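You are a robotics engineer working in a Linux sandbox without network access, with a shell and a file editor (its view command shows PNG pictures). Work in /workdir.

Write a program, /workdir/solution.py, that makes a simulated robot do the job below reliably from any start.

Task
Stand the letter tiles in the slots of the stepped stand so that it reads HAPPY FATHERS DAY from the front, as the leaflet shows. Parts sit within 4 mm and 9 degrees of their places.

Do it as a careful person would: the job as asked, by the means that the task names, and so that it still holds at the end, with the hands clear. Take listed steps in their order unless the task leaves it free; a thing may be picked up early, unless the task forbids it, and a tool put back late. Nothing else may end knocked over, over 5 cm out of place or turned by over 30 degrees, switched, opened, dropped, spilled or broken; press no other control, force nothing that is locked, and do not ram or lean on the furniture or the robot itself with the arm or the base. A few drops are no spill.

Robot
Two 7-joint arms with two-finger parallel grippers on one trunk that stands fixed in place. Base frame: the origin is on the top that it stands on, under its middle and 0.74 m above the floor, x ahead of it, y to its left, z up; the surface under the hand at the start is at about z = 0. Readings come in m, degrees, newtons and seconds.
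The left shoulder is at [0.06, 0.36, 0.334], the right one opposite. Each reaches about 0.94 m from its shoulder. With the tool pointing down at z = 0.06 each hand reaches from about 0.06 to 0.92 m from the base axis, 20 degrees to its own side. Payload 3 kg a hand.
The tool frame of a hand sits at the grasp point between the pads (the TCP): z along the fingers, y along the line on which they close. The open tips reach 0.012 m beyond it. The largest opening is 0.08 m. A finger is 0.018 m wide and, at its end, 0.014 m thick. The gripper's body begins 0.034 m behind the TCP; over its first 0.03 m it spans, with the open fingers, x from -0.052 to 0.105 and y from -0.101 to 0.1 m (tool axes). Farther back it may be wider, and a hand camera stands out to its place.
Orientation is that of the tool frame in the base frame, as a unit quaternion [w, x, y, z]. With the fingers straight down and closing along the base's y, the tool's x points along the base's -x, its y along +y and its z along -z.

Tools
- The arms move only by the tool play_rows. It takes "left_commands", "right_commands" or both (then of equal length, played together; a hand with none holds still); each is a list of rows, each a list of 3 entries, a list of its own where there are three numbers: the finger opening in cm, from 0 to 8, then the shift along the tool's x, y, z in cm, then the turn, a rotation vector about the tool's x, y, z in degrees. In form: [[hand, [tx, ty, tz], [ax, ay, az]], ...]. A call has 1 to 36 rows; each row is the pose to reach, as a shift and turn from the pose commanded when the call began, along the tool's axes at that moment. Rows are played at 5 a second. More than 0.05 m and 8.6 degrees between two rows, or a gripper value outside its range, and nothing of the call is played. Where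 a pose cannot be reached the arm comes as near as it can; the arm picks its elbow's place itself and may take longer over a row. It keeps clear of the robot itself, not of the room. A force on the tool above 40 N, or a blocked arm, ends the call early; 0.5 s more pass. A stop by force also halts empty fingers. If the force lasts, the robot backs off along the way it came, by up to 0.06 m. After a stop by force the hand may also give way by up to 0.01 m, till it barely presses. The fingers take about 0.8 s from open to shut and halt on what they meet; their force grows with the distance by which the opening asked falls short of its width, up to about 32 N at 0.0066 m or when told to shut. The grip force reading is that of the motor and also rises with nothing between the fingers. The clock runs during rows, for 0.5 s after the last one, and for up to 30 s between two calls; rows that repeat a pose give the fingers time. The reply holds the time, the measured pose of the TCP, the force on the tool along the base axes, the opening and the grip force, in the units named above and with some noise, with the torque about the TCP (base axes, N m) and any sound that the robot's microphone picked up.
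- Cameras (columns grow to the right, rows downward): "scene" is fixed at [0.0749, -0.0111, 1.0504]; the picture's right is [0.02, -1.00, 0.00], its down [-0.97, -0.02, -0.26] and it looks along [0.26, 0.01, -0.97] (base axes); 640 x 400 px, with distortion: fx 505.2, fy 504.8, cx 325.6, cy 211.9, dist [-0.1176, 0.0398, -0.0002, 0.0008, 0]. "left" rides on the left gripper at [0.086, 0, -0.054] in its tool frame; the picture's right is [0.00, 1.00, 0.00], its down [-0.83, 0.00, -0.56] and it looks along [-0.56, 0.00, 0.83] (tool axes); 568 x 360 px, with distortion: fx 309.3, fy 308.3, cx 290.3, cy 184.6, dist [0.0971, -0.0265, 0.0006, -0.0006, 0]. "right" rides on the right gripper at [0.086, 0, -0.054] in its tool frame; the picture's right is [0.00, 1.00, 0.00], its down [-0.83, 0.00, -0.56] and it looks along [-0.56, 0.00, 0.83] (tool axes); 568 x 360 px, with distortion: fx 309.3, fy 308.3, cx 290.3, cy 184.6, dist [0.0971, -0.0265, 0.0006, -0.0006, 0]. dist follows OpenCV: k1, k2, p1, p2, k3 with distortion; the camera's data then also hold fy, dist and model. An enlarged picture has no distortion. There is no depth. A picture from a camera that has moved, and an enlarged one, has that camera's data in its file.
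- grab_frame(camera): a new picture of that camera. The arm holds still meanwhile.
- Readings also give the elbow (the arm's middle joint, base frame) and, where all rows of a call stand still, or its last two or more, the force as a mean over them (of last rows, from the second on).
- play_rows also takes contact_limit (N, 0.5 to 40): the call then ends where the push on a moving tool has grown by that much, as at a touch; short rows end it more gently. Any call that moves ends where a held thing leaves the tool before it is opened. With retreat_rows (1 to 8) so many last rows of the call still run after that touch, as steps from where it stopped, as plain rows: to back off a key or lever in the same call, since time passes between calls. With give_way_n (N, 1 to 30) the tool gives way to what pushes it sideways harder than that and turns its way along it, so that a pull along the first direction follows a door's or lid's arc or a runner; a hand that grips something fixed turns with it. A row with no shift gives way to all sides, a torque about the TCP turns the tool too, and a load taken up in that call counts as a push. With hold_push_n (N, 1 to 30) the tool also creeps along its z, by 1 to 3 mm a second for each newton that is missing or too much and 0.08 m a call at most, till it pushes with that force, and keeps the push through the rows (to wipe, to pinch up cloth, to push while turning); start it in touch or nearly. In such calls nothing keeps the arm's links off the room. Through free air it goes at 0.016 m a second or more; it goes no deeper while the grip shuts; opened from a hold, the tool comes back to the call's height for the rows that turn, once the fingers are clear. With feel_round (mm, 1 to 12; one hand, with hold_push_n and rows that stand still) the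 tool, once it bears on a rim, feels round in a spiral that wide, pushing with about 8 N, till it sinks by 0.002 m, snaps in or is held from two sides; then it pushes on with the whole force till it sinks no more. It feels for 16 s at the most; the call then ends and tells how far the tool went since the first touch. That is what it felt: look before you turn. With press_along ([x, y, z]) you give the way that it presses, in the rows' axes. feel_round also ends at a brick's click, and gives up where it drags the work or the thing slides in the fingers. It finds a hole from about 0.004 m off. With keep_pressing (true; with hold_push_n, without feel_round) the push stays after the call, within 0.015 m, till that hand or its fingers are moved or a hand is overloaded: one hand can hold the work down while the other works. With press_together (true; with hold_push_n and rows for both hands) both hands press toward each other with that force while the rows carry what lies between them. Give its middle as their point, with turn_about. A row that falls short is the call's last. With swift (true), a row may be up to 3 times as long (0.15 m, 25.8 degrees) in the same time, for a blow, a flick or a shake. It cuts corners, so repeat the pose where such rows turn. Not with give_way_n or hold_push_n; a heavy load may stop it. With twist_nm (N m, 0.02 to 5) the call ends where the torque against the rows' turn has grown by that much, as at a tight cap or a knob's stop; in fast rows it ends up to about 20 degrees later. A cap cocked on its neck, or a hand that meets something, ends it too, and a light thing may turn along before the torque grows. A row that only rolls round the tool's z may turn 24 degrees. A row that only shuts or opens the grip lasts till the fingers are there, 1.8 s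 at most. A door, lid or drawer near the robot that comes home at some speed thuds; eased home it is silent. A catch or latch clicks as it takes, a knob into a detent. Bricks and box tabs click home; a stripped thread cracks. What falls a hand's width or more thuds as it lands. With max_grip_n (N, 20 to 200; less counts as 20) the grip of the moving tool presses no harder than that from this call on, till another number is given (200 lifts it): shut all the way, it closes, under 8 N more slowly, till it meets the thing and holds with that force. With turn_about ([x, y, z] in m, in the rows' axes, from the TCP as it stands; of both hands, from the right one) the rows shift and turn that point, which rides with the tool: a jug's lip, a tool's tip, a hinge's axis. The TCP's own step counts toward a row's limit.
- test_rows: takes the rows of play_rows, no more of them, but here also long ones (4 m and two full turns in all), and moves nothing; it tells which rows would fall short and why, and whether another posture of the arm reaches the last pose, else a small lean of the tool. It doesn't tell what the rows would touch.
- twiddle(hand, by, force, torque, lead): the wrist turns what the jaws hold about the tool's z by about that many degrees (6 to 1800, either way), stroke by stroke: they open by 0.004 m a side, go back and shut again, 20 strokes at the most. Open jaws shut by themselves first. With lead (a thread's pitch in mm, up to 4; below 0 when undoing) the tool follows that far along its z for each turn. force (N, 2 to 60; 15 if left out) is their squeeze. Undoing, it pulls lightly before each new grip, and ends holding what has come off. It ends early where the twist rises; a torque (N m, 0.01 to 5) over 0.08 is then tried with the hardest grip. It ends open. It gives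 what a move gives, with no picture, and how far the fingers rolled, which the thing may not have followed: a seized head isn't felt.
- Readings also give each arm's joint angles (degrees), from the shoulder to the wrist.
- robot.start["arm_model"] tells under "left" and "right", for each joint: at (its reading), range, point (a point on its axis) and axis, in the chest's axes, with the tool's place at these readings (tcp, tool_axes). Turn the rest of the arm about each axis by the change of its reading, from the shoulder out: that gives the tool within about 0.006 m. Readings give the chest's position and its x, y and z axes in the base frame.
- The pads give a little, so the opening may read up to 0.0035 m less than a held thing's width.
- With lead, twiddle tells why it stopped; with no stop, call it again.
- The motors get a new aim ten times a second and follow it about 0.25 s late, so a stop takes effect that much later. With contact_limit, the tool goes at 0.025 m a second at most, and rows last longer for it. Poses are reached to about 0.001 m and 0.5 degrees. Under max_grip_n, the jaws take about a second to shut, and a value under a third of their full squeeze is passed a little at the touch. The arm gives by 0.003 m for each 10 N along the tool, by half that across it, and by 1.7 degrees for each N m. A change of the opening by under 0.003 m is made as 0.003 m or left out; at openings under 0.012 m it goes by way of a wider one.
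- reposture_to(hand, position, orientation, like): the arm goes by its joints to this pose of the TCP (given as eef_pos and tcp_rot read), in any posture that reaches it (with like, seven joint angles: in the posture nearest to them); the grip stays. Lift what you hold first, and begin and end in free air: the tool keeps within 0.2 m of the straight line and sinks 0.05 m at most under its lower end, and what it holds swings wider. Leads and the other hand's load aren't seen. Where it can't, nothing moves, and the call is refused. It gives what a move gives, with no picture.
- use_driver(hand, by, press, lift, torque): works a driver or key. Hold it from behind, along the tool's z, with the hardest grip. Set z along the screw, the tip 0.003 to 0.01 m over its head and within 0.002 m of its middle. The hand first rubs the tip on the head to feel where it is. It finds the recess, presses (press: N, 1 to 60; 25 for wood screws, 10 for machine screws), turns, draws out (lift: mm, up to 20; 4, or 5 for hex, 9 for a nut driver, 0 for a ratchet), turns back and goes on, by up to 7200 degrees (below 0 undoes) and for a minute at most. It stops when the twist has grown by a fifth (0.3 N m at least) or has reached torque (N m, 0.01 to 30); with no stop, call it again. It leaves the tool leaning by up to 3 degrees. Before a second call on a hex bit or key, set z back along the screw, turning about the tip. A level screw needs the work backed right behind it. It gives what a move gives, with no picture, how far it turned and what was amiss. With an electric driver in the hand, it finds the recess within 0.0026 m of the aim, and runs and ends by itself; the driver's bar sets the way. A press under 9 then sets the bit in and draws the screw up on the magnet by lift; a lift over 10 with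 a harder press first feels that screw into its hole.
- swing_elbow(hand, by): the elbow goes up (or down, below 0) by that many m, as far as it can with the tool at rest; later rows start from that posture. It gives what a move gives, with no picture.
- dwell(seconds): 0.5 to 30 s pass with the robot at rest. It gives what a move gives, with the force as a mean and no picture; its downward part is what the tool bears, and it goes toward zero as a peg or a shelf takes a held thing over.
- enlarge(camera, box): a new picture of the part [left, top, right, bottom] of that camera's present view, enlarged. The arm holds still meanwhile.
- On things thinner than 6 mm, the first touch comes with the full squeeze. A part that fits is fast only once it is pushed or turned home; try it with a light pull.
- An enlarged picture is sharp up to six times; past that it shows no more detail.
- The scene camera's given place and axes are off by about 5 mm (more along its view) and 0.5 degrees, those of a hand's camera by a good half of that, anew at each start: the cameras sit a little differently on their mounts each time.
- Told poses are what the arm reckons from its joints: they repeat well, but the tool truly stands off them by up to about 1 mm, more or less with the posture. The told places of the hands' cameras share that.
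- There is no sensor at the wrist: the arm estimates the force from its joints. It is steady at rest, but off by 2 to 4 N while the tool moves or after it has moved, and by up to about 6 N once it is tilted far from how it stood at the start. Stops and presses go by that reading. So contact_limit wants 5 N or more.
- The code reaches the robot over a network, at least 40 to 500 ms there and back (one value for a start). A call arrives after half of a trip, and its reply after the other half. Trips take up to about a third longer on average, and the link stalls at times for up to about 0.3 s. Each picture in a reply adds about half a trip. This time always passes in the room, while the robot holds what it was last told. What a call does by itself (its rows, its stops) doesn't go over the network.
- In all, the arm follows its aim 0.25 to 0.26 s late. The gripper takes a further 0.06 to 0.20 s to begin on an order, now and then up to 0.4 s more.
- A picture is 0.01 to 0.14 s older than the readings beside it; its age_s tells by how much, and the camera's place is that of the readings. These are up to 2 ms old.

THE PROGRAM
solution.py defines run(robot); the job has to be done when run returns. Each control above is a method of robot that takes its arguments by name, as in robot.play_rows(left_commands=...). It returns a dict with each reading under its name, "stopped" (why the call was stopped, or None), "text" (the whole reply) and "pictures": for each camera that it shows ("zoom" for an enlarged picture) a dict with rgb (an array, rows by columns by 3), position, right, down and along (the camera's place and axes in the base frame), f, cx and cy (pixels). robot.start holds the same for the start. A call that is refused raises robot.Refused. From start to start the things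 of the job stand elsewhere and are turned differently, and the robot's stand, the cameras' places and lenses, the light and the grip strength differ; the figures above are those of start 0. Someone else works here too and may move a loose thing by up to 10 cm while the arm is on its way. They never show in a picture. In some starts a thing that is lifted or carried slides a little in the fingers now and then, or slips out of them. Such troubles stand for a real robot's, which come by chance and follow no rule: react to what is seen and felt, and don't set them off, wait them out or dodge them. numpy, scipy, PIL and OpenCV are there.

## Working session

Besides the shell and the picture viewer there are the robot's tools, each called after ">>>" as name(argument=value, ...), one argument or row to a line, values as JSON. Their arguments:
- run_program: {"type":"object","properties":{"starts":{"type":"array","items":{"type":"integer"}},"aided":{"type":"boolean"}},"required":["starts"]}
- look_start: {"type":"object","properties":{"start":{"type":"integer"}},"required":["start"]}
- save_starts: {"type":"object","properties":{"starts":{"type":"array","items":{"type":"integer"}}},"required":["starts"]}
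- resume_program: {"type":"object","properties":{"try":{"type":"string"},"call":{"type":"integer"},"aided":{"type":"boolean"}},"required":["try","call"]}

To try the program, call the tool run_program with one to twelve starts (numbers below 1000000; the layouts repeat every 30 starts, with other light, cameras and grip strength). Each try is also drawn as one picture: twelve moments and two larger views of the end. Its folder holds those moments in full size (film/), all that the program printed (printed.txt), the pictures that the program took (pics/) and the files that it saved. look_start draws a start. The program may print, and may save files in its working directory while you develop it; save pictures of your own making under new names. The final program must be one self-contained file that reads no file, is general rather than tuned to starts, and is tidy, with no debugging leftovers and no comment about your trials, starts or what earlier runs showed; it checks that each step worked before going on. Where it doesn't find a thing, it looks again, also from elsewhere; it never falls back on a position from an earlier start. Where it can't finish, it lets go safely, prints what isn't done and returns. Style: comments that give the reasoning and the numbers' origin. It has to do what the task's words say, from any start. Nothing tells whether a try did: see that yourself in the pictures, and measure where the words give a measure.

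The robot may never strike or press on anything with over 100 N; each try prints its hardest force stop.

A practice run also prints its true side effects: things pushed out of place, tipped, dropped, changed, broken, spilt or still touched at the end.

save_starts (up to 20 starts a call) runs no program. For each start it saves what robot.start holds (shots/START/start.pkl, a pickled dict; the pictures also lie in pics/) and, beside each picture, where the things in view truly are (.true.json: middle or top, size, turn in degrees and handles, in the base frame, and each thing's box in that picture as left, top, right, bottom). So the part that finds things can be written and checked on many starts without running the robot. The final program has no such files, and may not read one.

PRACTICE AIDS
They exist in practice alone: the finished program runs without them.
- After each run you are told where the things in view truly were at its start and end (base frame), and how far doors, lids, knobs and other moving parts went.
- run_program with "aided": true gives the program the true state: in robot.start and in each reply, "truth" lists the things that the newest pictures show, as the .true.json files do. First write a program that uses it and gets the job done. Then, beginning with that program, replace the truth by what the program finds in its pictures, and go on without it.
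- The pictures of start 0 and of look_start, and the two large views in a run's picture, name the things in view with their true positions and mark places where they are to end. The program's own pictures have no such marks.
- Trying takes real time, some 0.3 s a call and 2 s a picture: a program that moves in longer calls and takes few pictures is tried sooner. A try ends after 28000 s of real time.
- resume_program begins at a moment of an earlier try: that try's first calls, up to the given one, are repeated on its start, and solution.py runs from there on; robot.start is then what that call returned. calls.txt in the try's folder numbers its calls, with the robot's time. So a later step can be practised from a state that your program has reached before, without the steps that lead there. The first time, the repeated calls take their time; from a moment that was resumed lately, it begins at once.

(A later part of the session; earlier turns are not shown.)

```bash
cd /workdir && cat src/40_room.py src/50_tiles.py
```

```text
# ------------------------------------------------------------- finding the stand and the others

# The paints as log(red / green) and log(blue / green); then the table, and wood in light and shade.
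PAINTS = dict(H=(0.88, -0.08), A=(0.16, -0.95), P=(-0.3, 0.47), Y=(-0.55, -0.48), F=(0.33, 0.53),
              T=(0.66, -0.6), E=(-0.7, 0.02), R=(0.54, 0.2))
GROUNDS = ((0.0, 0.0), (0.19, -0.27), (0.3, -0.42), (0.42, -0.55))


def painted(view, letter):
    """From 0 to 1, how much nearer each pixel is to that letter's paint than to other hues."""
    near = [np.exp(-((view.hue - np.float32(hue)) ** 2).sum(2) / 0.04) + 1e-30
            for hue in (PAINTS[letter], *PAINTS.values(), *GROUNDS)]
    return near[0] / sum(near[1:])


def seated(slots):
    return Boxes([seat(slot) for slot in slots], [TILE] * len(slots))


def stand_edges(empty):
    """The rims of the empty slots and the edges of the steps."""
    edges, (x, y) = [], SLOT
    for slot, s in itertools.product(empty, (-1, 1)):
        rim = mouth(slot) - UP * CHAMFER
        edges += edge(rim + (-x, s * y, 0), rim + (x, s * y, 0), 7, (0, s, 0))
        edges += edge(rim + (s * x, -0.6 * y, 0), rim + (s * x, 0.6 * y, 0), 3, (s, 0, 0))
    for y, top in zip(STEP_Y, STEP_TOP):
        front = y - STEP[1]
        edges += edge((-STEP[0], front, top), (STEP[0], front, top), 20)
        for x in (-STEP[0], STEP[0]):
            edges += edge((x, front, top), (x, y + STEP[1] / 2, top), 6)
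    back = STEP_Y[0] + STEP[1]
    return np.array(edges + edge((-STEP[0], back, STEP_TOP[0]), (STEP[0], back, STEP_TOP[0]), 20))


def fit_stand(view, guess, doubt, others, filled):
    """The stand's pose near a guess, the share of its edges that agree, and their traces."""
    edges = stand_edges([slot for slot in SLOTS if slot not in filled])

    def outline(eye):       # a slot's wall that squarely faces the eye may be as bright as the step
        way = eye - edges[:, :3]
        return edges[-(way * edges[:, 6:9]).sum(1) < 1.5 * way[:, 2]]

    def solids(frame):      # lowered under the slots' rims, which they would hide otherwise
        return STAND_BOXES.moved(raised(frame, -CHAMFER)) + seated(filled).moved(frame) + others

    return fit([view], outline, guess, doubt, solids)


def wood(view):
    """+1 where the picture has the hue of the stand and the racks, -1 elsewhere."""
    red, green, blue = np.moveaxis(view.tones, 2, 0)
    warmth = red - blue
    return 2 * ramp(warmth, 0.15, 0.3) * ramp(abs(red - green - 0.42 * warmth), 0.2, 0.12) - 1


def levelled(frame):
    return pose(turn("z", yaw_of(frame[:3, 0])), frame[:3, 3] * [1, 1, 0])


def level_poses(xs, ys, yaws, z=0.0):
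    places = grid(xs, ys, yaws)
    return pose(turn("z", places[:, 2]), np.c_[places[:, :2], np.full(len(places), z)])


def find_stand(view, filled, others, near=None):
    """The stand is where three steps of wood have dark marks at the empty slots and paint over
    the filled ones: anywhere before the robot, or within a centimetre or so of a guess."""
    free = view.valid * np.isinf(view.depth(others + view.hand))
    is_wood = blur(wood(view), 1.5) * free
    width = int(0.016 * view.focal[0] / view.eye[2]) * 2 + 1
    dark = cv2.morphologyEx(view.tones[..., 0], cv2.MORPH_BLACKHAT, np.ones((width, width)))
    dark = blur(ramp(dark, 0.05, 0.4) * (is_wood > -0.5) * free, 1.0)
    tops = np.concatenate([grid(np.linspace(-0.14, 0.14, 8), [y - 0.018, y + 0.008], [top])
                           for y, top in zip(STEP_Y, STEP_TOP)])
    ends = grid((-0.012, 0.012), [0], [0])
    marks = [(dark, mouth(slot) + ends - UP * CHAMFER) for slot in SLOTS if slot not in filled]
    marks += [(blur(painted(view, letter_of(slot)) * free, 1.5), mouth(slot) + ends + UP * 0.03)
              for slot in filled if letter_of(slot) in PAINTS]

    def score(frames):
        return view.at(is_wood - dark, apply(frames, tops)).mean(1) + np.mean(
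            [view.at(image, apply(frames, points)) for image, points in marks], (0, 2))

    if near is None:
        seeds = level_poses(np.arange(0.1, 0.6, 0.008), np.arange(-0.32, 0.32, 0.008),
                            np.arange(0, 360, 6))
    else:
        seeds = np.repeat(levelled(near)[None], 8, 0)
    return climb(score, seeds, level_doubt(0.006, 3), keep=60)[0]


def find_racks(view, stand):
    """The two boards: rectangles of wood, with none round them, apart from the stand."""
    known = STAND_BOXES.moved(stand) + view.hand
    racks = Boxes()
    inside = grid(np.linspace(-0.97, 0.97, 9), np.linspace(-0.97, 0.97, 9), [1.0])
    rim = inside[abs(inside[:, :2]).max(1) > 0.9] * [1.07, 1.07, 1]
    for _ in range(2):
        is_wood = blur(wood(view) * view.valid * np.isinf(view.depth(known + racks)), 1.5)

        def score(frames):
            return (view.at(is_wood, apply(frames, inside * RACK)).mean(1)
                    - 0.5 * view.at(is_wood, apply(frames, rim * RACK)).mean(1))

        seeds = level_poses(np.arange(0.15, 0.6, 0.02), np.arange(-0.5, 0.5, 0.02),
                            np.arange(0, 180, 15), RACK[2])
        frame, value = climb(score, seeds, level_doubt(0.01, 5), keep=10, rounds=20)
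        if value > 0.5:
            racks += Boxes(frame, RACK)
    return racks


def busy(view):
    """From 0 on smooth surfaces and soft shadows to 1 at print and edges."""
    light = view.tones.mean(2)
    return ramp(abs(blur(light, 0.7) - blur(light, 2.5)), 0.025, 0.06)


def find_leaflet(views, known):
    """The leaflet is a leaning sheet full of print, with a white margin that is brighter than
    the table beside it. None if its edges aren't found."""
    half, height, lean = SHEET
    outline = np.array(edge((-1.2 * half, 0, 0), (1.2 * half, 0, 0), 30, (0, 0, 1))
                       + edge((-half, 0, 0), (-half, 0, 0.6 * height), 12, (1, 0, 0))
                       + edge((half, 0, 0), (half, 0, 0.6 * height), 12, (-1, 0, 0)))
    printed = grid(np.linspace(-0.19, 0.19, 12), [0], np.linspace(0.02, 0.2, 5))
    maps = []
    for view in views:
        free = view.valid * cv2.erode(np.isinf(view.depth(known + view.hand)) * 1.0, np.ones((7, 7)))
        maps.append((view, np.dstack([view.tones.mean(2), free]),
                     cv2.morphologyEx(busy(view), cv2.MORPH_CLOSE, np.ones((25, 25))) * free))

    def score(frames):
        total = 0
        for view, light, is_print in maps:
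            paper, table = (view.at(light, apply(frames, outline[:, :3] + way * outline[:, 6:9]))
                            for way in (0.004, -0.005))
            step = np.clip((paper - table)[..., 0], -0.1, 0.25) * (paper[..., 1] * table[..., 1] > 0.99)
            total += 4 * step.mean(1) + view.at(is_print, apply(frames, printed)).mean(1)
        return total

    seeds = level_poses(np.arange(0.35, 0.7, 0.007), np.arange(-0.3, 0.3, 0.014),
                        np.arange(-130, -45, 4)) @ pose(turn("x", -lean))
    rough, _ = climb(score, seeds, level_doubt(0.008, 3), rounds=20)
    frame, share, _ = fit(views, lambda eye: outline, rough, level_doubt(0.005, 2),
                          lambda frame: known, reaches=(0.004, 0.003))
    sheet = Boxes.spanning((-half, half, 0, 0.004, 0, height))
    return sheet.moved(frame) if share > 0.4 else None


def bare_spots(view, known, across):
    """Places on the table, between two values of y, with nothing but smooth grey within 2 cm."""
    grey = (np.ptp(view.tones, axis=2) < 0.25) & (busy(view) < 0.5) & np.isinf(view.depth(known))
    spots = grid(np.arange(0.16, 0.6, 0.02), np.arange(*across, 0.02), [0.0])
    round_about = grid(*[np.linspace(-0.02, 0.02, 7)] * 2, [0.0])
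    return spots[view.at(grey * view.valid, spots[:, None] + round_about).mean(1) > 0.98]

# ------------------------------------------------------------------------------ finding the tiles

DARK_INK = "AD"
FLIPS = pose(np.array([np.diag(d) for d in ((1, 1, 1), (-1, -1, 1), (-1, 1, -1), (1, -1, -1))]))
RESTING = pose(np.array([np.eye(3), turn("x", 180), turn("y", 90), turn("y", -90),
                         turn("x", 90), turn("x", -90)]))


def face_points(axis, counts):
    """The middles of a grid of patches on the tile's face across that axis, on its + side."""
    return grid(*[[1.0] if k == axis else (np.arange(n) + 0.5) / n * 2 - 1
                  for k, n in enumerate(counts)]) * TILE


FACES = [face_points(axis, (8, 2, 10)) for axis in range(3)]
# The tile's edges are rounded. These points lie on the middles of the roundings.
ROUNDING = 0.001
TILE_EDGES = np.array([
    point for k in range(3)
    for corner in CORNERS[CORNERS[:, k] > 0] * (TILE - ROUNDING * (1 - np.sqrt(0.5)))
    for point in edge(corner, corner * (1 - 2 * np.eye(3)[k]), 3 if k == 1 else 10)])
INK_POINTS = grid(np.arange(0.018, -0.009, -0.002), [-TILE[1]],
                  np.arange(-0.012, 0.013, 0.002))[:, ::-1]


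def showing(eyes):
    """Which of the tile's edge points each eye sees. An edge between two faces is left out where
    one of them is seen at a grazing angle, as it would be mistaken for the outline next to it."""
    facing = ((eyes[:, None] - TILE_EDGES[:, :3]) * np.sign(TILE_EDGES[:, :3])
              / np.linalg.norm(eyes, axis=1)[:, None, None])
    facing = facing[:, TILE_EDGES[:, 3:6] == 0].reshape(len(eyes), -1, 2)
    return (facing.max(2) > 0) & ((facing.min(2) < 0) | (facing.min(2) > 0.25))


def tile_outline(eye):
    """The edge points that an eye sees. The outline lies where its rays graze the roundings."""
    edges = TILE_EDGES[showing(eye[None])[0]]
    middle = np.sign(edges[:, :3]) * (edges[:, 3:6] == 0) * np.sqrt(0.5)
    graze = np.cross(edges[:, 3:6], eye - edges[:, :3])
    graze *= (np.sign((graze * middle).sum(1)) / np.linalg.norm(graze, axis=1))[:, None]
    outer = (graze * middle).min(1, keepdims=True) >= 0
    edges[:, :3] += ROUNDING * (graze - middle) * outer
    edges[:, 6:9] = graze * outer
    return edges


@functools.cache
def glyph(letter):
    """How bright the letter makes a tile's face at the INK_POINTS. It is drawn in plain strokes
    at a pixel a millimetre: 20 mm high, 18 mm wide, and 5 mm above the face's middle."""
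    page = np.zeros((200, 200), np.uint8)
    cv2.putText(page, letter, (30, 160), cv2.FONT_HERSHEY_SIMPLEX, 5, 255, 22)
    x, y, width, height = cv2.boundingRect(page)
    ink = cv2.resize(page[y:y + height, x:x + width], (18, 20), interpolation=cv2.INTER_AREA)
    face = blur(np.pad(ink, ((7, 17), (7, 7))) * (-1.0 if letter in DARK_INK else 1.0), 1.2)
    return sample(face, INK_POINTS[:, ::2] * (1000, -1000) + (15.5, 21.5))


def likeness(light, seen, letter):
    """How well the brightness at the INK_POINTS that are seen shows the letter, as a correlation:
    0.65 or more for the right one, 0.4 at most for one that is upside down."""
    weights = seen / (seen.sum(-1, keepdims=True) + 1e-9)
    light, ink = (a - (a * weights).sum(-1, keepdims=True) for a in (light, glyph(letter)))
    spread = [np.sqrt((a * a * weights).sum(-1)) + 1e-9 for a in (light, ink)]
    # A letter makes the logarithm of the brightness vary by 0.15 or more; shading makes far less.
    return (light * ink * weights).sum(-1) / spread[0] / spread[1] * ramp(spread[0], 0.05, 0.1)


def read_face(view, frame, letter, solids):
    """The likeness of a tile's front at this pose to the letter; None if the view misses it."""
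    points, way = apply(frame, INK_POINTS), view.eye - frame[:3, 3]
    seen, ink = view.sees(points, solids), glyph(letter)
    if -way @ frame[:3, 1] < 0.25 * np.linalg.norm(way) or ink[seen].sum() / ink.sum() < 0.8:
        return None
    return likeness(view.at(view.tones.mean(2), points), seen, letter)


class Evidence:
    """What one view says about where a tile of one letter is. Its image tells for each pixel
    how much it looks like the tile's paint, from -1 to 1."""

    def __init__(self, view, letter, room, distance):
        self.view, self.letter, self.light = view, letter, view.tones.mean(2)
        self.millimetre = 0.001 * view.focal[0] / distance
        self.depth = np.minimum(view.depth(room.solids() + TABLE), 10)
        paint = self.paint(letter, room).astype(np.float32)
        stroke = cv2.getStructuringElement(cv2.MORPH_ELLIPSE, (int(3 * self.millimetre) * 2 + 1,) * 2)
        paint = cv2.morphologyEx(paint, cv2.MORPH_CLOSE, stroke)     # paints the letter over
        # Tiles that are known already, and the fingers, speak neither for nor against a pose;
        # nor do the leaflet's paper and the letters of the others for a white tile.
        known = view.hand + room.tile_boxes(letter)
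        if letter == "D":
            known += room.leaflet + room.tile_boxes()
        self.image = blur((2 * paint - 1) * view.valid * np.isinf(view.depth(known)), 0.7)
        self.depth = np.minimum(self.depth, view.depth(view.hand) + 0.003)

    def paint(self, letter, room):
        if letter in PAINTS:
            return painted(self.view, letter)
        # Black and white have no hue. They stand out by brightness from what is round them,
        # and black reflects under a third of what the brighter parts of a picture do.
        tint, level = np.linalg.norm(self.view.hue, axis=2), self.view.tones.max(2)
        light = level - cv2.medianBlur((level * 40).astype(np.uint8), 151) / 40
        if letter == "S":
            return ramp(tint, 0.36, 0.24) * np.maximum(
                ramp(light, -0.45, -0.7), ramp(level - np.percentile(level, 90), -1.0, -1.3))
        # Wood throws half its tint on a white face. On the table, the shaded side of a white
        # tile is as grey as the table, so grey counts as undecided there.
        on_wood = cv2.erode(np.isfinite(self.view.depth(room.woodwork())) * 1.0, np.ones((5, 5)))
        wood_tint = np.median(tint[on_wood > 0]) if on_wood.sum() > 5000 else 0.33
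        return (ramp(tint / wood_tint, 0.8, 0.55) * ramp(light, -0.65, -0.45)
                * (0.45 + 0.55 * np.maximum(on_wood, ramp(light, 0.08, 0.18))))

    def spots(self):
        """The evidence without specks, and without areas far larger than a tile. Smeared over
        35 mm, a tile's own evidence comes to 0.2 at most."""
        large = blur(np.maximum(self.image, 0), 35 * self.millimetre)
        return np.minimum(blur(self.image, 1.5 * self.millimetre), ramp(large, 0.4, 0.25))

    def at(self, points, image):
        """An image's values at points, and whether these are in open view."""
        pixels = self.view.project(points)
        depth = (points - self.view.eye) @ self.view.frame[:3, 2]
        seen = ramp(sample(self.depth, pixels) - depth, -0.003, -0.001)
        return sample(image, pixels), seen

    def cover(self, frames):
        """The evidence summed over the outline of a tile at each pose, and the area of that."""
        eye = apply(inverse(frames), self.view.eye[None])[:, 0]
        total, area = 0, 0
        for axis, face in enumerate(FACES):
            points = face * np.where(np.arange(3) == axis, np.sign(eye), 1)[:, None]
            patch = (4 * TILE.prod() / TILE[axis] / len(face)
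                     * np.maximum(abs(eye[:, axis]) - TILE[axis], 0) / np.linalg.norm(eye, axis=1))
            value, seen = self.at(apply(frames, points), self.image)
            total, area = total + patch * (value * seen).sum(1), area + patch * seen.sum(1)
        return total, area

    def score(self, frames):
        """Paint, edges and letter, each scaled to about 1 for a tile in full view. Paint draws
        a pose in from afar; the others place the black and the white tile on grounds like them."""
        eyes = apply(inverse(frames), self.view.eye[None])[:, 0]
        points = apply(frames, TILE_EDGES[:, :3])
        along = (self.view.project(apply(frames, TILE_EDGES[:, :3] + 0.002 * TILE_EDGES[:, 3:6]))
                 - self.view.project(points)) @ (1, 1j)
        lines, seen = self.at(points, self.view.lines)
        agree = -(lines @ (1, -1j) * along ** 2).real / (abs(along) + 1e-9)
        edges = (agree * seen * showing(eyes)).sum(1) / (100 * self.millimetre)
        light, seen = self.at(apply(frames, INK_POINTS), self.light)
        facing = ramp(-eyes[:, 1] / np.linalg.norm(eyes, axis=1), 0.1, 0.3)
        letter = likeness(light, seen, self.letter) * seen.mean(1) * facing
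        return self.cover(frames)[0] / 0.001 + edges + letter


def match_tile(evidence, seeds, doubt, room, prior=None):
    """Fit a tile roughly to the evidence and then finely to the edges. Gives its pose and a grade: the share of
    its edges that are found, lessened where its inside has the wrong colour."""
    def score(frames):
        return sum(e.score(frames) for e in evidence)

    def solids(frame):
        return room.solids() + TABLE

    views = [e.view for e in evidence]
    rough, _ = climb(score, seeds, doubt, keep=min(len(seeds), 24))
    frame, share, _ = fit(views, tile_outline, rough, doubt, solids, (0.002, 0.001, 0.001), prior)
    total, area = np.sum([e.cover(frame[None]) for e in evidence], 0)[:, 0]
    return frame, share * ramp(total / max(area, 2e-4), -0.3, 0.2)


def search_tiles(views, letter, count, room, cells, liking=1.0, least=0.5, in_rack=False):
    """Up to `count` tiles of that letter that aren't known yet. The cells of space that have
    the tile's colour in the views that see them are tried in turn, the best liked first."""
    evidence = [Evidence(view, letter, room, view.eye[2]) for view in views]
    value, seen = np.stack([e.at(cells, e.spots()) for e in evidence], 1)
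    votes = np.maximum((value * seen).sum(0) / (seen.sum(0) + 1), 0) * liking
    rng, found = np.random.default_rng(0), []
    for _ in range(count + 4):
        place = cells[votes.argmax()]
        if votes.max() < 0.03 or sum(grade > 0.75 for _, grade in found) == count:
            break
        near = sorted(evidence, key=lambda e: np.linalg.norm(e.view.eye - place))
        near = [e for e in near if e.view.at(e.view.valid, place[None])[0] > 0.5][:3]
        places = place + rng.normal(size=(3000, 3)) * 0.009
        spins = turn("z", rng.uniform(0, 180, len(places)))
        if in_rack:
            seeds = pose(spins, places * [1, 1, 0] + UP * (RACK_FLOOR + TILE[2]))
        else:
            seeds = room.laid_down(pose(spins, places) @ RESTING[rng.integers(6, size=len(places))])
        frame, grade = match_tile(near, seeds, level_doubt(0.003, 10), room)
        if not in_rack:
            # It may also lean on something. That is believed only if it fits clearly better.
            seeds = pose(Rotation.random(len(places), random_state=0).as_matrix(), places)
            leaning = match_tile(near, np.r_[frame[None], seeds], free_doubt(0.004, 12), room)
            level = room.laid_down(np.repeat(squared(leaning[0])[None], 6, 0))
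            frame, grade = max((frame, grade), match_tile(near, level, level_doubt(0.002, 3), room),
                               key=lambda match: match[1])
            if leaning[1] > grade + 0.1:
                frame, grade = leaning
        votes[np.linalg.norm((cells - place) * [1, 1, 0.5], axis=1) < 0.015] = 0
        if grade > least and all(difference(frame, other)[0] > 0.02 for other, _ in found):
            found.append((frame, grade))
            votes[Boxes(frame, TILE).distance(cells) < 0.012] = 0
    return sorted(found, key=lambda f: -f[1])[:count]
```

```bash
cd /workdir && cat src/55_scene.py src/60_arm.py
```

```text
# ------------------------------------------------------------------------------- what is known


class Tile:
    def __init__(self, letter, frame):
        self.letter = letter
        self.frame = frame          # where it was last seen or held
        self.resting = True         # whether it is known to rest there now
        self.read = False           # whether its letter has told which way round it is
        self.handled = False        # whether it has left its rack
        self.searches = 0           # how often it has been looked for in vain
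        self.slot = None            # set once it is seen to be home
        self.grip_costs = np.c_[GRIP_COSTS, GRIP_COSTS]     # for the left and the right arm

    def tire(self, grip, side):
        """A grip that has been tried costs more from now on, as do those within some 35 degrees
        of it, so that what doesn't lead on isn't repeated for ever."""
        cosines = ((GRIPS[:, :3, :3] * GRIPS[grip, :3, :3]).sum((1, 2)) - 1) / 2
        self.grip_costs[:, side] += 0.4 * ramp(cosines, 0.8, 1)

    def orient(self, views, solids):
        """Of the four ways round that look alike in outline, take the one that the letter
        shows. If the supposed front is blank, the letter must be on the other face."""
        marks = np.array([[read_face(view, self.frame @ flip, self.letter, solids)
                           for view in views] for flip in FLIPS], float)
        marks = np.where(np.isnan(marks), -np.inf, marks).max(1)
        if marks.max() > 0.5:
            self.frame, self.read = self.frame @ FLIPS[marks.argmax()], True
        elif not self.read and -np.inf < marks[0] and marks[[0, 2]].max() < 0.25:
            self.frame = self.frame @ FLIPS[1]

    def put(self, frame):
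        """Note a pose from its outline, taking it to have turned as little as may be."""
        self.frame = min(frame @ FLIPS, key=lambda other: difference(other, self.frame)[1])


class Room:
    """The things on the table."""

    def __init__(self):
        self.stand, self.racks, self.leaflet = None, Boxes(), Boxes()
        self.tiles, self.spots = [], np.zeros((0, 3))
        # Until the table has been seen, all of it is taken to be as high as the leaflet.
        self.unseen = Boxes.spanning((0.3, 0.9, -0.9, 0.9, 0, 0.27))

    def filled(self):
        return [tile.slot for tile in self.tiles if tile.slot]

    def move_stand(self, stand):
        self.stand = stand
        for tile in self.tiles:
            if tile.slot:
                tile.frame = stand @ seat(tile.slot)

    def slot_at(self, tile):
        """The slot for its letter in which a tile sits, if any. It may lean by 8 degrees there."""
        for slot in SLOTS:
            far, angle = difference(tile.frame, self.stand @ seat(slot))
            if letter_of(slot) == tile.letter and far < 0.003 and angle < 9:
                return slot
        return None

    def woodwork(self):
        return self.racks + (Boxes() if self.stand is None else STAND_BOXES.moved(self.stand))

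    def tile_boxes(self, letter=None):
        frames = [tile.frame for tile in self.tiles if tile.resting and letter in (None, tile.letter)]
        return Boxes(frames, [TILE] * len(frames))

    def solids(self):
        return self.woodwork() + self.leaflet + self.tile_boxes()

    def obstacles(self):
        return self.solids() + self.unseen + TABLE

    @contextlib.contextmanager
    def without(self, tile):
        """For a while, a tile is not in its own way."""
        resting, tile.resting = tile.resting, False
        try:
            yield
        finally:
            tile.resting = resting

    def laid_down(self, frames):
        """Level poses, each brought to rest on what is under its middle. Of those that stand
        on end over woodwork, every other one is taken to be in a slot."""
        frames, wood = frames.copy(), self.woodwork()
        floor, depth = np.zeros(len(frames)), np.zeros(len(frames))
        for frame, half in zip(wood.frames, wood.halves):
            over = Boxes(frame, half).distance(frames[:, :3, 3] * [1, 1, 0]) < 0.001
            floor[over] = 2 * half[2]
            depth[over] = min(SLOT_DEPTH, 2 * half[2] - RACK_FLOOR)
        sunk = (abs(frames[:, 2, 2]) > 0.9) & (np.arange(len(frames)) % 2 == 0)
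        frames[:, 2, 3] = floor - sunk * depth + abs(frames[:, 2, :3]) @ TILE
        return frames

# ------------------------------------------------------------------------------------- the arms

SIDES = ("left", "right")
SHOULDER = np.array([0.06, 0.36, 0.334])        # the left one
UPPER_ARM, FOREARM = 0.3266, 0.3928             # these four lengths follow from the arm model
WRIST_OFFSET, WRIST_BEHIND = 0.088, 0.207
FOREARM_RADIUS = 0.125                          # with the bow on its side, which may point any way
CAMERA_AT, CAMERA_SLANT = np.array([0.086, 0.0, -0.054]), 34.0
MIDDLE = np.array([0.38, 0.0, 0.0])             # of the part of the table that both arms reach
TRAVEL = 0.125                                  # 14 mm over the tiles of the top step
HIGH = 0.40                                     # clear over the leaflets
READY = np.array([0.33, 0.08, HIGH])            # where the left hand starts its moves
# Its place out of the other's way. An arm that points ahead turns its shoulder's slim side to the rack.
PARK = np.array([0.30, 0.36, 0.75])
PALM = Boxes.spanning(
    (-0.025, 0.025, -0.101, 0.101, -0.055, -0.033), (-0.032, 0.032, -0.103, 0.103, -0.105, -0.055),
    (-0.052, -0.028, -0.018, 0.018, -0.081, -0.044), (0.025, 0.085, -0.015, 0.015, -0.092, -0.062),
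    (-0.05, 0.05, -0.05, 0.05, -0.16, -0.1), (-0.065, 0.065, -0.065, 0.065, -0.27, -0.16),
) + Boxes(pose(turn("y", -CAMERA_SLANT), (0.093, 0, -0.065)), (0.013, 0.014, 0.013))
# The robot keeps its hands 105 mm from the axes of its arms' feet, 90 mm from the slimmer columns
# over them (both octagons here, with a margin), and away from its mast.
ROBOT = Boxes(*zip(*[
    (pose(turn("z", angle), SHOULDER * (1, side, 0) + UP * top / 2), (wide, 0.414 * wide, top / 2))
    for angle in (0, 45, 90, 135) for side in (-1, 1) for wide, top in ((0.11, 0.2), (0.095, 0.42))
])) + Boxes.spanning((-0.1, 0.06, -0.06, 0.06, 0, 1.0))


class Mishap(Exception):
    """A step didn't work. The message tells what was seen or felt."""


def fingers(narrow, wide):
    """The space that the fingers take while they move between two openings."""
    parts = ((0.009, 0.014, -0.006, 0.012), (0.0095, 0.02, -0.015, -0.006),
             (0.011, 0.027, -0.034, -0.015))        # half width, thickness, from z, to z
    return Boxes.spanning(*[(-x, x, side * narrow / 2, side * (wide / 2 + thick), z0, z1)
                            for x, thick, z0, z1 in parts for side in (-1, 1)])


def shoulder(side):
    return SHOULDER * [1, 1 if side == "left" else -1, 1]


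def posture(side, tools):
    """Joints 4 to 7 (degrees) for tool poses, and points along the forearm, with the elbow up as
    the arm likes to hold it. Each angle of joint 7 gives the wrist a place and so the forearm a
    direction; the right one is that at which the forearm is square to the axis of joint 6."""
    angles = np.arange(-225, 135, 4.0)
    x, y, z, at = np.moveaxis(tools[:, None, :3].astype(np.float32), 3, 0)
    cos, sin = (f(np.radians(angles))[:, None].astype(np.float32) for f in (np.cos, np.sin))
    offset = -cos * x - np.sign(shoulder(side)[1]) * sin * y
    wrist = at - WRIST_BEHIND * z - WRIST_OFFSET * offset - shoulder(side)
    far, flat = np.linalg.norm(wrist, axis=2), np.linalg.norm(wrist[..., :2], axis=2)
    out = wrist * [1, 1, 0] / flat[..., None]

    def corner(a, b, opposite):
        return np.arccos(np.clip((a * a + b * b - opposite * opposite) / (2 * a * b), -1, 1))

    # The elbow's crank sets the forearm's axis 12.1 degrees off the line from elbow to wrist,
    # and makes joint 4 read 26.7 degrees when the arm is stretched.
    slope = np.arctan2(wrist[..., 2], flat) - corner(FOREARM, far, UPPER_ARM) - np.radians(12.1)
    forearm = out * np.cos(slope)[..., None] + UP * np.sin(slope)[..., None]
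    axis = np.cross(offset, z)
    skew = (forearm * axis).sum(2)
    joints = np.degrees([np.radians(206.7) - corner(UPPER_ARM, FOREARM, far),
                         np.arccos(np.clip((axis * np.cross(UP, out)).sum(2), -1, 1)),
                         np.arctan2((forearm * offset).sum(2), (forearm * z).sum(2)),
                         np.radians(angles) + 0 * far])
    best = (np.arange(len(tools)),
            np.where(skew * np.roll(skew, -1, 1) <= 0, joints[1], np.inf).argmin(1))
    points = shoulder(side) + wrist[best] - np.multiply.outer((0, 0.1, 0.2), forearm[best])
    return joints[:, best[0], best[1]], points


def strain(side, tools, obstacles):
    """0 for poses that the arm reaches with ease, more near its limits, inf beyond them. Past
    about 160 degrees at joint 4 the arm comes close to itself and swings its elbow aside."""
    if len(tools) > 2000:
        return np.concatenate([strain(side, half, obstacles) for half in np.array_split(tools, 2)])
    (q4, q5, q6, q7), forearm = posture(side, tools)
    room = obstacles.distance(forearm).min(0) - FOREARM_RADIUS
    within = ((45 < q4) & (q4 < 166) & (q5 < 100) & (-22 < q6) & (q6 < 165)
              & (-198 < q7) & (q7 < 108) & (room > 0))
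    return np.where(within, ramp(q4, 152, 166) + 0.3 * ramp(q4, 70, 45) + 0.5 * ramp(q5, 50, 100)
                    + 0.3 * ramp(q6, 5, -22) + 0.3 * ramp(abs(q7 + 45), 135, 153)
                    + 0.5 * ramp(room, 0.03, 0), np.inf)


def line(start, goal, step=0.045, degrees=7.5):
    """Poses along the straight way, the start left out."""
    far, angle = difference(start, goal)
    count = int(max(far / step, angle / degrees)) + 1
    share = np.arange(1, count + 1)[:, None] / count
    return start @ nudge(share * step_of(inverse(start) @ goal))


def sweep(side, start, goal, step=0.045, degrees=7.5):
    """Like line, but the hand spins the way round that keeps joint 7 within its range. The
    orientation is split into a yaw and a lean, and each goes evenly from end to end."""
    ends = []
    for tool, q7 in zip((start, goal), posture(side, np.array([start, goal]))[0][3]):
        axis = np.cross(-UP, tool[:3, 2])
        lean = axis / np.sinc(np.arccos(np.clip(-tool[2, 2], -1, 1)) / np.pi)
        ahead = -Rotation.from_rotvec(-lean).apply(tool[:3, 0])
        out = tool[:3, 3] - shoulder(side)
        near = np.arctan2(out[1], out[0]) + np.sign(shoulder(side)[1]) * np.radians(q7)
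        yaw = near + (np.arctan2(ahead[1], ahead[0]) - near + np.pi) % (2 * np.pi) - np.pi
        ends.append(np.r_[tool[:3, 3], lean, yaw])
    change = ends[1] - ends[0]
    count = int(max(np.linalg.norm(change[:3]) / step,
                    np.degrees(np.linalg.norm(change[3:6]) + abs(change[6])) / degrees)) + 1
    way = ends[0] + np.arange(1, count + 1)[:, None] / count * change
    return nudge(way[:, :6]) @ pose(pointing_down(np.degrees(way[:, 6])))


class Arm:
    def __init__(self, robot, side):
        self.robot, self.side, self.camera = robot, side, Camera()
        self.note(robot.start)
        self.aim, self.opening = self.tool, 0.08    # what was last commanded
        self.grip = None                            # the width of the tile that is held
        self.load = Boxes()                         # that tile, in the tool's axes
        self.parked = False

    def note(self, reply):
        w, x, y, z = reply[f"{self.side}_tcp_rot"]
        self.tool = pose(Rotation.from_quat([x, y, z, w]).as_matrix(), reply[f"{self.side}_eef_pos"])
        self.width = reply[f"{self.side}_grip_width"]
        self.joints = reply[f"{self.side}_joint angles"]

    def photo(self):
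        picture = self.robot.grab_frame(camera=self.side)["pictures"][self.side]
        # A millimetre wider than they are, as the camera's place is only that well known.
        shape = fingers(self.width - 0.001, self.width + 0.002).moved(self.tool)
        return View(picture, self.camera, shape)

    def rows(self, path):
        rows, turned = [], np.zeros(3)
        for step in (step_of(inverse(self.aim) @ tool) for tool in path):
            # Past half a turn, the rotation vector goes on growing instead of jumping round.
            longer = step[3:] * (1 - 2 * np.pi / max(np.linalg.norm(step[3:]), 1e-9))
            turned = min(step[3:], longer, key=lambda vector: np.linalg.norm(vector - turned))
            rows.append([100 * self.opening, (100 * step[:3]).tolist(), np.degrees(turned).tolist()])
        return {f"{self.side}_commands": rows}

    def reaches(self, path):
        return "fall short" not in self.robot.test_rows(**self.rows(path[:36]))["text"]

    def holds(self):
        """The pads give by up to 3.5 mm."""
        return self.grip is not None and -0.0045 < self.width - self.grip < 0.0015

    def arrive(self, reply, goal):
        """Take in the reply to a move; whether the hand got to its goal."""
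        self.note(reply)
        far, angle = difference(self.tool, goal)
        arrived = not reply["stopped"] and far < 0.003 and angle < 2
        # Rows count from the commanded pose, which isn't told. Each arrival scatters by
        # 0.3 mm about it, so half of a miss is put down to a wrong idea of that pose.
        self.aim = goal @ nudge(step_of(inverse(goal) @ self.tool) / 2) if arrived else self.tool
        if self.grip and ("left the tool" in (reply["stopped"] or "") or not self.holds()):
            self.grip = None
            raise Mishap("the tile left the fingers")
        return arrived

    def play(self, path, **options):
        """Follow the poses; False if that ended early. A call turns by 150 degrees at most."""
        parts = [path[first:first + 20] for first in range(0, len(path), 20)]
        return all(self.arrive(self.robot.play_rows(**self.rows(part), **options), part[-1])
                   for part in parts)

    def feel(self, *goals, limit=7):
        """Go straight to the poses, ready to stop at a touch. The force reading is off by up to
        4 N in motion, so the limit can't be much lower. At 11 mm a second even the bare palm
        meets wood softly."""
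        path = [line(a, b, 0.0022, 2) for a, b in zip((self.aim,) + goals, goals)]
        return self.play(np.concatenate(path), contact_limit=limit)

    def feel_round(self):
        """Let the held tile feel for its slot. The slot takes it from 0.6 mm off without that."""
        self.play(np.array([self.aim] * 2), hold_push_n=6, feel_round=3.5,
                  press_along=(-UP @ self.aim[:3, :3]).tolist())

    def set_fingers(self, opening):
        self.opening = opening
        self.play(np.array([self.aim] * 2))

    def shape(self):
        return PALM + fingers(self.width, max(self.width, self.opening)) + self.load

    def putting(self, frame, height=0.0):
        """The tool's pose that holds the tile that high over a pose."""
        return raised(frame, height) @ inverse(self.load.frames[0])

    def lifted(self, tool, shape, extra=0.0):
        """The pose straight above, at which the lowest point is at the height for travel."""
        return raised(tool, max(0, TRAVEL + extra - shape.moved(tool).corners()[:, 2].min()))

    def way(self, start, goal, obstacles, shape):
        """Ways up, across and down that keep clear of the obstacles, as their four corners.
        Nothing on the table overhangs, so the space above a clear pose is clear."""
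        for extra in (0, 0.03, 0.08, 0.16, HIGH - TRAVEL):
            up, over = (self.lifted(tool, shape, extra) for tool in (start, goal))
            across = sweep(self.side, up, over, 0.02)
            if (shape.gap(across, obstacles + ROBOT).min() > 0.008
                    and obstacles.distance(posture(self.side, across)[1]).min() > FOREARM_RADIUS):
                yield start, up, over, goal

    def path(self, corners, *pace):
        start, up, over, goal = corners
        legs = (line(start, up, *pace), sweep(self.side, up, over, *pace), line(over, goal, *pace))
        ends = zip(corners, corners[1:])
        return np.concatenate([leg for leg, (a, b) in zip(legs, ends) if not np.allclose(a, b)]
                              or [goal[None]])

    def route(self, start, goal, obstacles, shape, before=()):
        """The first way that the robot agrees to go (after the poses `before`), or None."""
        for corners in self.way(start, goal, obstacles, shape):
            if self.reaches(list(before) + list(self.path(corners, 0.15, 45))):
                return corners
        return None

    def go(self, goal, obstacles):
        """Travel to a pose in free air; False, with nothing moved, if there is no way. Things
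        may have been moved, so the hand feels its way down from the height of travel."""
        corners = self.route(self.aim, goal, obstacles, self.shape())
        if corners is None:
            return False
        safe = self.lifted(goal, self.shape())
        if not (self.play(self.path(corners[:3] + (safe,)))
                and (np.allclose(safe, goal) or self.feel(goal))):
            raise Mishap("the arm stopped on its way")
        return True

    def get_ready(self, obstacles):
        """Go to READY. Straight moves let the elbow drift, till the arm is caught between its
        joints' ends, so it is set upright there. Only there, high up and far from the wall, is it
        safe to go by the joints: the hand may swing 0.2 m off its line."""
        place = READY * np.sign(shoulder(self.side))
        ready, self.parked = pose(pointing_down(0), place), False
        for _ in range(5):
            way = place - self.aim[:3, 3]
            nearer = [pose(at=way * (share, share, 1)) @ self.aim for share in (1, 0.6, 0.3)]
            if any(self.go(goal, obstacles) for goal in [ready] + nearer):
                break
            self.feel(pose(at=0.03 * way / max(np.linalg.norm(way), 0.03)) @ self.aim)
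        else:
            raise Mishap(f"the {self.side} arm has no way out")
        q4, _, q6, q7 = posture(self.side, ready[None])[0][:, 0]
        upright = np.array([-yaw_of(READY - SHOULDER), -28, 0, q4, 0, q6, q7])
        if abs(upright - self.joints).max() > 15:
            x, y, z, w = Rotation.from_matrix(ready[:3, :3]).as_quat()
            self.arrive(self.robot.reposture_to(hand=self.side, position=place.tolist(),
                                                orientation=[w, x, y, z], like=upright.tolist()), ready)

    def park(self, obstacles):
        self.get_ready(obstacles)
        self.parked = self.go(pose(pointing_down(0), PARK * np.sign(shoulder(self.side))), obstacles)
```

```bash
cd /workdir && cat src/70_plan.py
```

```text
# ------------------------------------------------------------------------ choosing grips and moves

PLAY = 0.010            # the fingers open this much wider than the tile, to take it and to let go
# How far above its seat a tile may be let go. Between two neighbours there is no room for the
# fingers, so the tile is held by its top 7.5 mm, set 2.5 mm into the slot and left to sink home.
LET_GO = np.array([0.001, 0.003, 0.005, 0.0065, 0.0075, 0.0085, 0.009])


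CHANCE = np.random.default_rng(0)


def all_grips():
    """Tool poses in the tile's axes, with the widths gripped and costs: little contact costs
    more, and so does a grip in which the camera can't see the tile's letter."""
    pad = grid(np.linspace(-0.0085, 0.0085, 18), [0], np.linspace(-0.0055, 0.0115, 18))
    tips = np.array([[-0.009, 0, 0.012], [0.009, 0, 0.012]])
    grips = []
    for closing, entry, across in itertools.permutations(range(3)):
        # A tile that lies flat leaves the fingertips 1.2 mm over the table at the least.
        depths = (0.005, 0.0068) if entry == 1 else (0.0075, 0.014)
        shifts = (0,) if across == 1 else np.array([-1, 0, 1]) * (TILE[across] - 0.011)
        for side, hand, lean, depth, shift in itertools.product(
                (-1, 1), (-1, 1), (0, -10, 10, -20, 20, -30, 30, -45, 45, -60, 60), depths, shifts):
            y, z = np.eye(3)[closing] * hand, -np.eye(3)[entry] * side
            rot = np.c_[np.cross(y, z), y, z] @ turn("y", lean)
            at = z * (depth - TILE[entry] - (tips @ rot.T @ z).max())
            points = pad @ rot.T + at
            sunk = points[abs(points[:, entry]) < TILE[entry]]
            slide = np.eye(3)[across] * (shift - sunk[:, across].mean())
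            area = (abs(sunk + slide) < TILE)[:, [entry, across]].all(1).sum()      # square mm
            blind = -(rot @ CAMERA_AT + at)[1] < 0.03
            grips.append((pose(rot, at + slide), 2 * TILE[closing],
                          25 / area + 15 * abs(shift) + 0.2 * blind + 0.4 * (closing == 1)))
    return [np.array(column) for column in zip(*grips)]


GRIPS, GRIP_WIDTHS, GRIP_COSTS = all_grips()


def hand_costs(tools, widths, obstacles, least=0.0005):
    """For each tool pose, and the left and the right arm, what speaks against opening and
    closing the fingers there; inf where the hand has no room or the arm can't reach."""
    lean = np.degrees(np.arccos(np.clip(-tools[:, 2, 2], -1, 1)))
    gap = np.full(len(tools), -1.0)
    for width in np.unique(widths):
        some = np.nonzero((widths == width) & (lean < 62))[0]
        shape = PALM + fingers(width, width + PLAY)
        some = some[shape.gap(tools[some], TABLE, least) >= least]
        gap[some] = shape.gap(tools[some], obstacles + ROBOT, 0.006)
    costs, fits = np.full((len(tools), 2), np.inf), gap >= least
    costs[fits] = np.stack([strain(side, tools[fits], obstacles) for side in SIDES], 1)
    return costs + (0.5 * (lean / 45) ** 2 + 0.3 * ramp(gap, 0.006, 0.001)
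                    + 2 * ramp(gap, 0.0008, -0.001))[:, None]


def slot_costs(home, grips, widths, obstacles, least=0.0005):
    """For each grip and arm, the cost of putting a tile at its home pose, and where to let go."""
    tools = (raised(home, LET_GO)[:, None] @ grips).reshape(-1, 4, 4)
    costs = hand_costs(tools, np.tile(widths, len(LET_GO)), obstacles, least)
    costs = costs.reshape(len(LET_GO), -1, 2) + (LET_GO / LET_GO[-1])[:, None, None] ** 2
    return costs.min(0), LET_GO[costs.argmin(0)]


class Planner:
    """Ranks the moves that bring a tile to a slot. A move takes the tile with one grip and puts
    it into the slot or on the table; each costs 1 and what speaks against its two ends."""

    def __init__(self, room, tile, slot):
        with room.without(tile):
            self.obstacles = room.obstacles()
        self.room, self.tile, self.seat = room, tile, room.stand @ seat(slot)
        self.into_slot = slot_costs(self.seat, GRIPS, GRIP_WIDTHS, self.obstacles)[0]

    def table_costs(self, places, grips, widths):
        tools = (places[:, None] @ grips).reshape(-1, 4, 4)
        costs = hand_costs(tools, np.tile(widths, len(places)), self.obstacles)
        return costs.reshape(len(places), len(grips), 2)

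    def room_at(self, spots):
        """The distance from points on the table to the nearest thing, up to 0.1 m."""
        with self.room.without(self.tile):
            return np.minimum((self.room.solids() + self.room.unseen + ROBOT).distance(spots), 0.1)

    def table(self):
        """Ways to rest a tile on the roomiest spots of the table, and the cost from each of them
        to the slot. That is worked back from the slot, for up to four more moves."""
        spots, free = self.room.spots, self.room_at(self.room.spots)
        merit = (free > 0.03) * (free + 0.3 * np.minimum(spots[:, 0], 0.3))
        places = [np.zeros((0, 4, 4))]
        while len(places) <= 8 and merit.max(initial=0) > 0:
            spot = spots[merit.argmax()]
            merit[np.linalg.norm(spots - spot, axis=1) < 0.07] = 0
            places.append((level_poses(spot[:1], spot[1:2], np.arange(0, 360, 30))[:, None]
                           @ RESTING).reshape(-1, 4, 4))
        places = np.concatenate(places)
        places[:, 2, 3] = abs(places[:, 2, :3]) @ TILE
        there = self.table_costs(places, GRIPS, GRIP_WIDTHS)
        holding, onward = self.into_slot, np.full(len(places), np.inf)
        for _ in range(4):
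            # The higher a tile stands, the sooner it topples.
            onward = 1 + 10 * places[:, 2, 3] + (there + holding + self.tile.grip_costs).min((1, 2))
            by_table = (there + onward[:, None, None]).min(0, initial=np.inf)
            holding = np.minimum(self.into_slot, by_table)
        return places, there, onward

    def taking(self, frame):
        """The cost of taking a tile at that pose with each grip and arm. The open fingers come
        down straight, so they have to miss the tile on that way."""
        costs = hand_costs(frame @ GRIPS, GRIP_WIDTHS, self.obstacles) + self.tile.grip_costs
        for width, height in itertools.product(np.unique(GRIP_WIDTHS), (0.01, 0.02, 0.035)):
            some = np.nonzero((GRIP_WIDTHS == width) & np.isfinite(costs).any(1))[0]
            shape = PALM + fingers(width + PLAY, width + PLAY)
            costs[some[shape.gap(raised(frame @ GRIPS[some], height), Boxes(frame, TILE)) < 0.001]] = np.inf
        return 1 + costs

    def moves(self, by_table):
        """(cost, arm, grip's number, pose to put the tile in, whether that is the slot)."""
        taking = self.taking(self.tile.frame)
        found = [(cost, side, grip, self.seat, True)
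                 for (grip, side), cost in np.ndenumerate(taking + self.into_slot) if cost < np.inf]
        if by_table:
            places, there, onward = self.table
            costs = taking + there + onward[:, None, None]
            for place, grip, side in zip(*np.unravel_index(np.argsort(costs, None)[:300], costs.shape)):
                if costs[place, grip, side] < np.inf:
                    found.append((costs[place, grip, side], side, grip, places[place], False))
        return sorted(found, key=lambda move: move[0])

    def table_places(self, side, grip, width):
        """The best places on the table for a tile that is held already."""
        places, _, onward = self.table
        costs = self.table_costs(places, grip[None], np.array([width]))[:, 0, side]
        order = np.argsort(costs + np.minimum(onward, 20))
        return places[order[np.isfinite(costs[order])]]

    def touches(self, count=8000):
        """Tool poses, drawn by chance, that rest the shut fingertips on the tile's upper face."""
        frame = self.tile.frame
        axis, points = abs(frame[2, :3]).argmax(), CHANCE.uniform(-0.6, 0.6, (count, 3))
        points[:, axis] = np.sign(frame[2, axis])
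        toward, lean, yaw = CHANCE.uniform(0, (360, 55, 360), (count, 3)).T
        rots = turn("z", toward) @ turn("y", lean) @ pointing_down(yaw)
        lowest = np.clip(-10 * rots[:, 2], -1, 1) * (0.009, 0.014, 0.012)
        return pose(rots, apply(frame, points * TILE) - (rots @ lowest[..., None])[..., 0]), lean

    def shoves(self):
        """For a tile that no grip can reach: ways to drag it with the fingertips, as (arm, first
        tool pose, last tool pose). Those that end where it can be gripped come first, then those
        that give it most room. It may rub on things by 4 mm, as it is free to turn."""
        frame, shape, (tools, lean) = self.tile.frame, PALM + fingers(0, 0), self.touches()
        gap = shape.gap(tools, self.obstacles + ROBOT, 0.005)
        tools, costs = tools[gap > 0], ((lean / 45) ** 2 + ramp(gap, 0.005, 0))[gap > 0]
        costs = costs + [strain(side, tools, self.obstacles) for side in SIDES]
        best = np.argsort(costs.min(0) + CHANCE.uniform(0, 2, len(tools)))[:150]
        tools, costs, found = tools[best], costs[:, best], []
        for yaw, length in grid(np.arange(0, 360, 22.5), (0.012, 0.025, 0.045, 0.07)):
            way = pose(at=np.linspace(0, length, 6)[:, None] * turn("z", yaw)[:, 0])
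            rub = Boxes(raised(frame, 0.003), TILE - 0.002).gap(way, self.obstacles)
            gap = shape.gap((way[:, None] @ tools).reshape(-1, 4, 4), self.obstacles + ROBOT, 0.001)
            clear = gap.reshape(len(way), -1).min(0) > 0
            if rub.min() < min(rub[0], 0) - 0.002 or not clear.any():
                continue
            end = self.room.laid_down(np.array([squared(way[-1] @ frame)] * 2))[1]
            worth = min(self.taking(end).min(), 8) - 60 * self.room_at(end[:3, 3] * [1, 1, 0])
            for side, cost in enumerate(np.where(clear, costs + worth + 20 * length, np.inf)):
                tool = tools[cost.argmin()]
                found.append((cost.min(), side, tool, way[-1] @ tool))
        return [way[1:] for way in sorted(found, key=lambda way: way[0]) if way[0] < np.inf]
```

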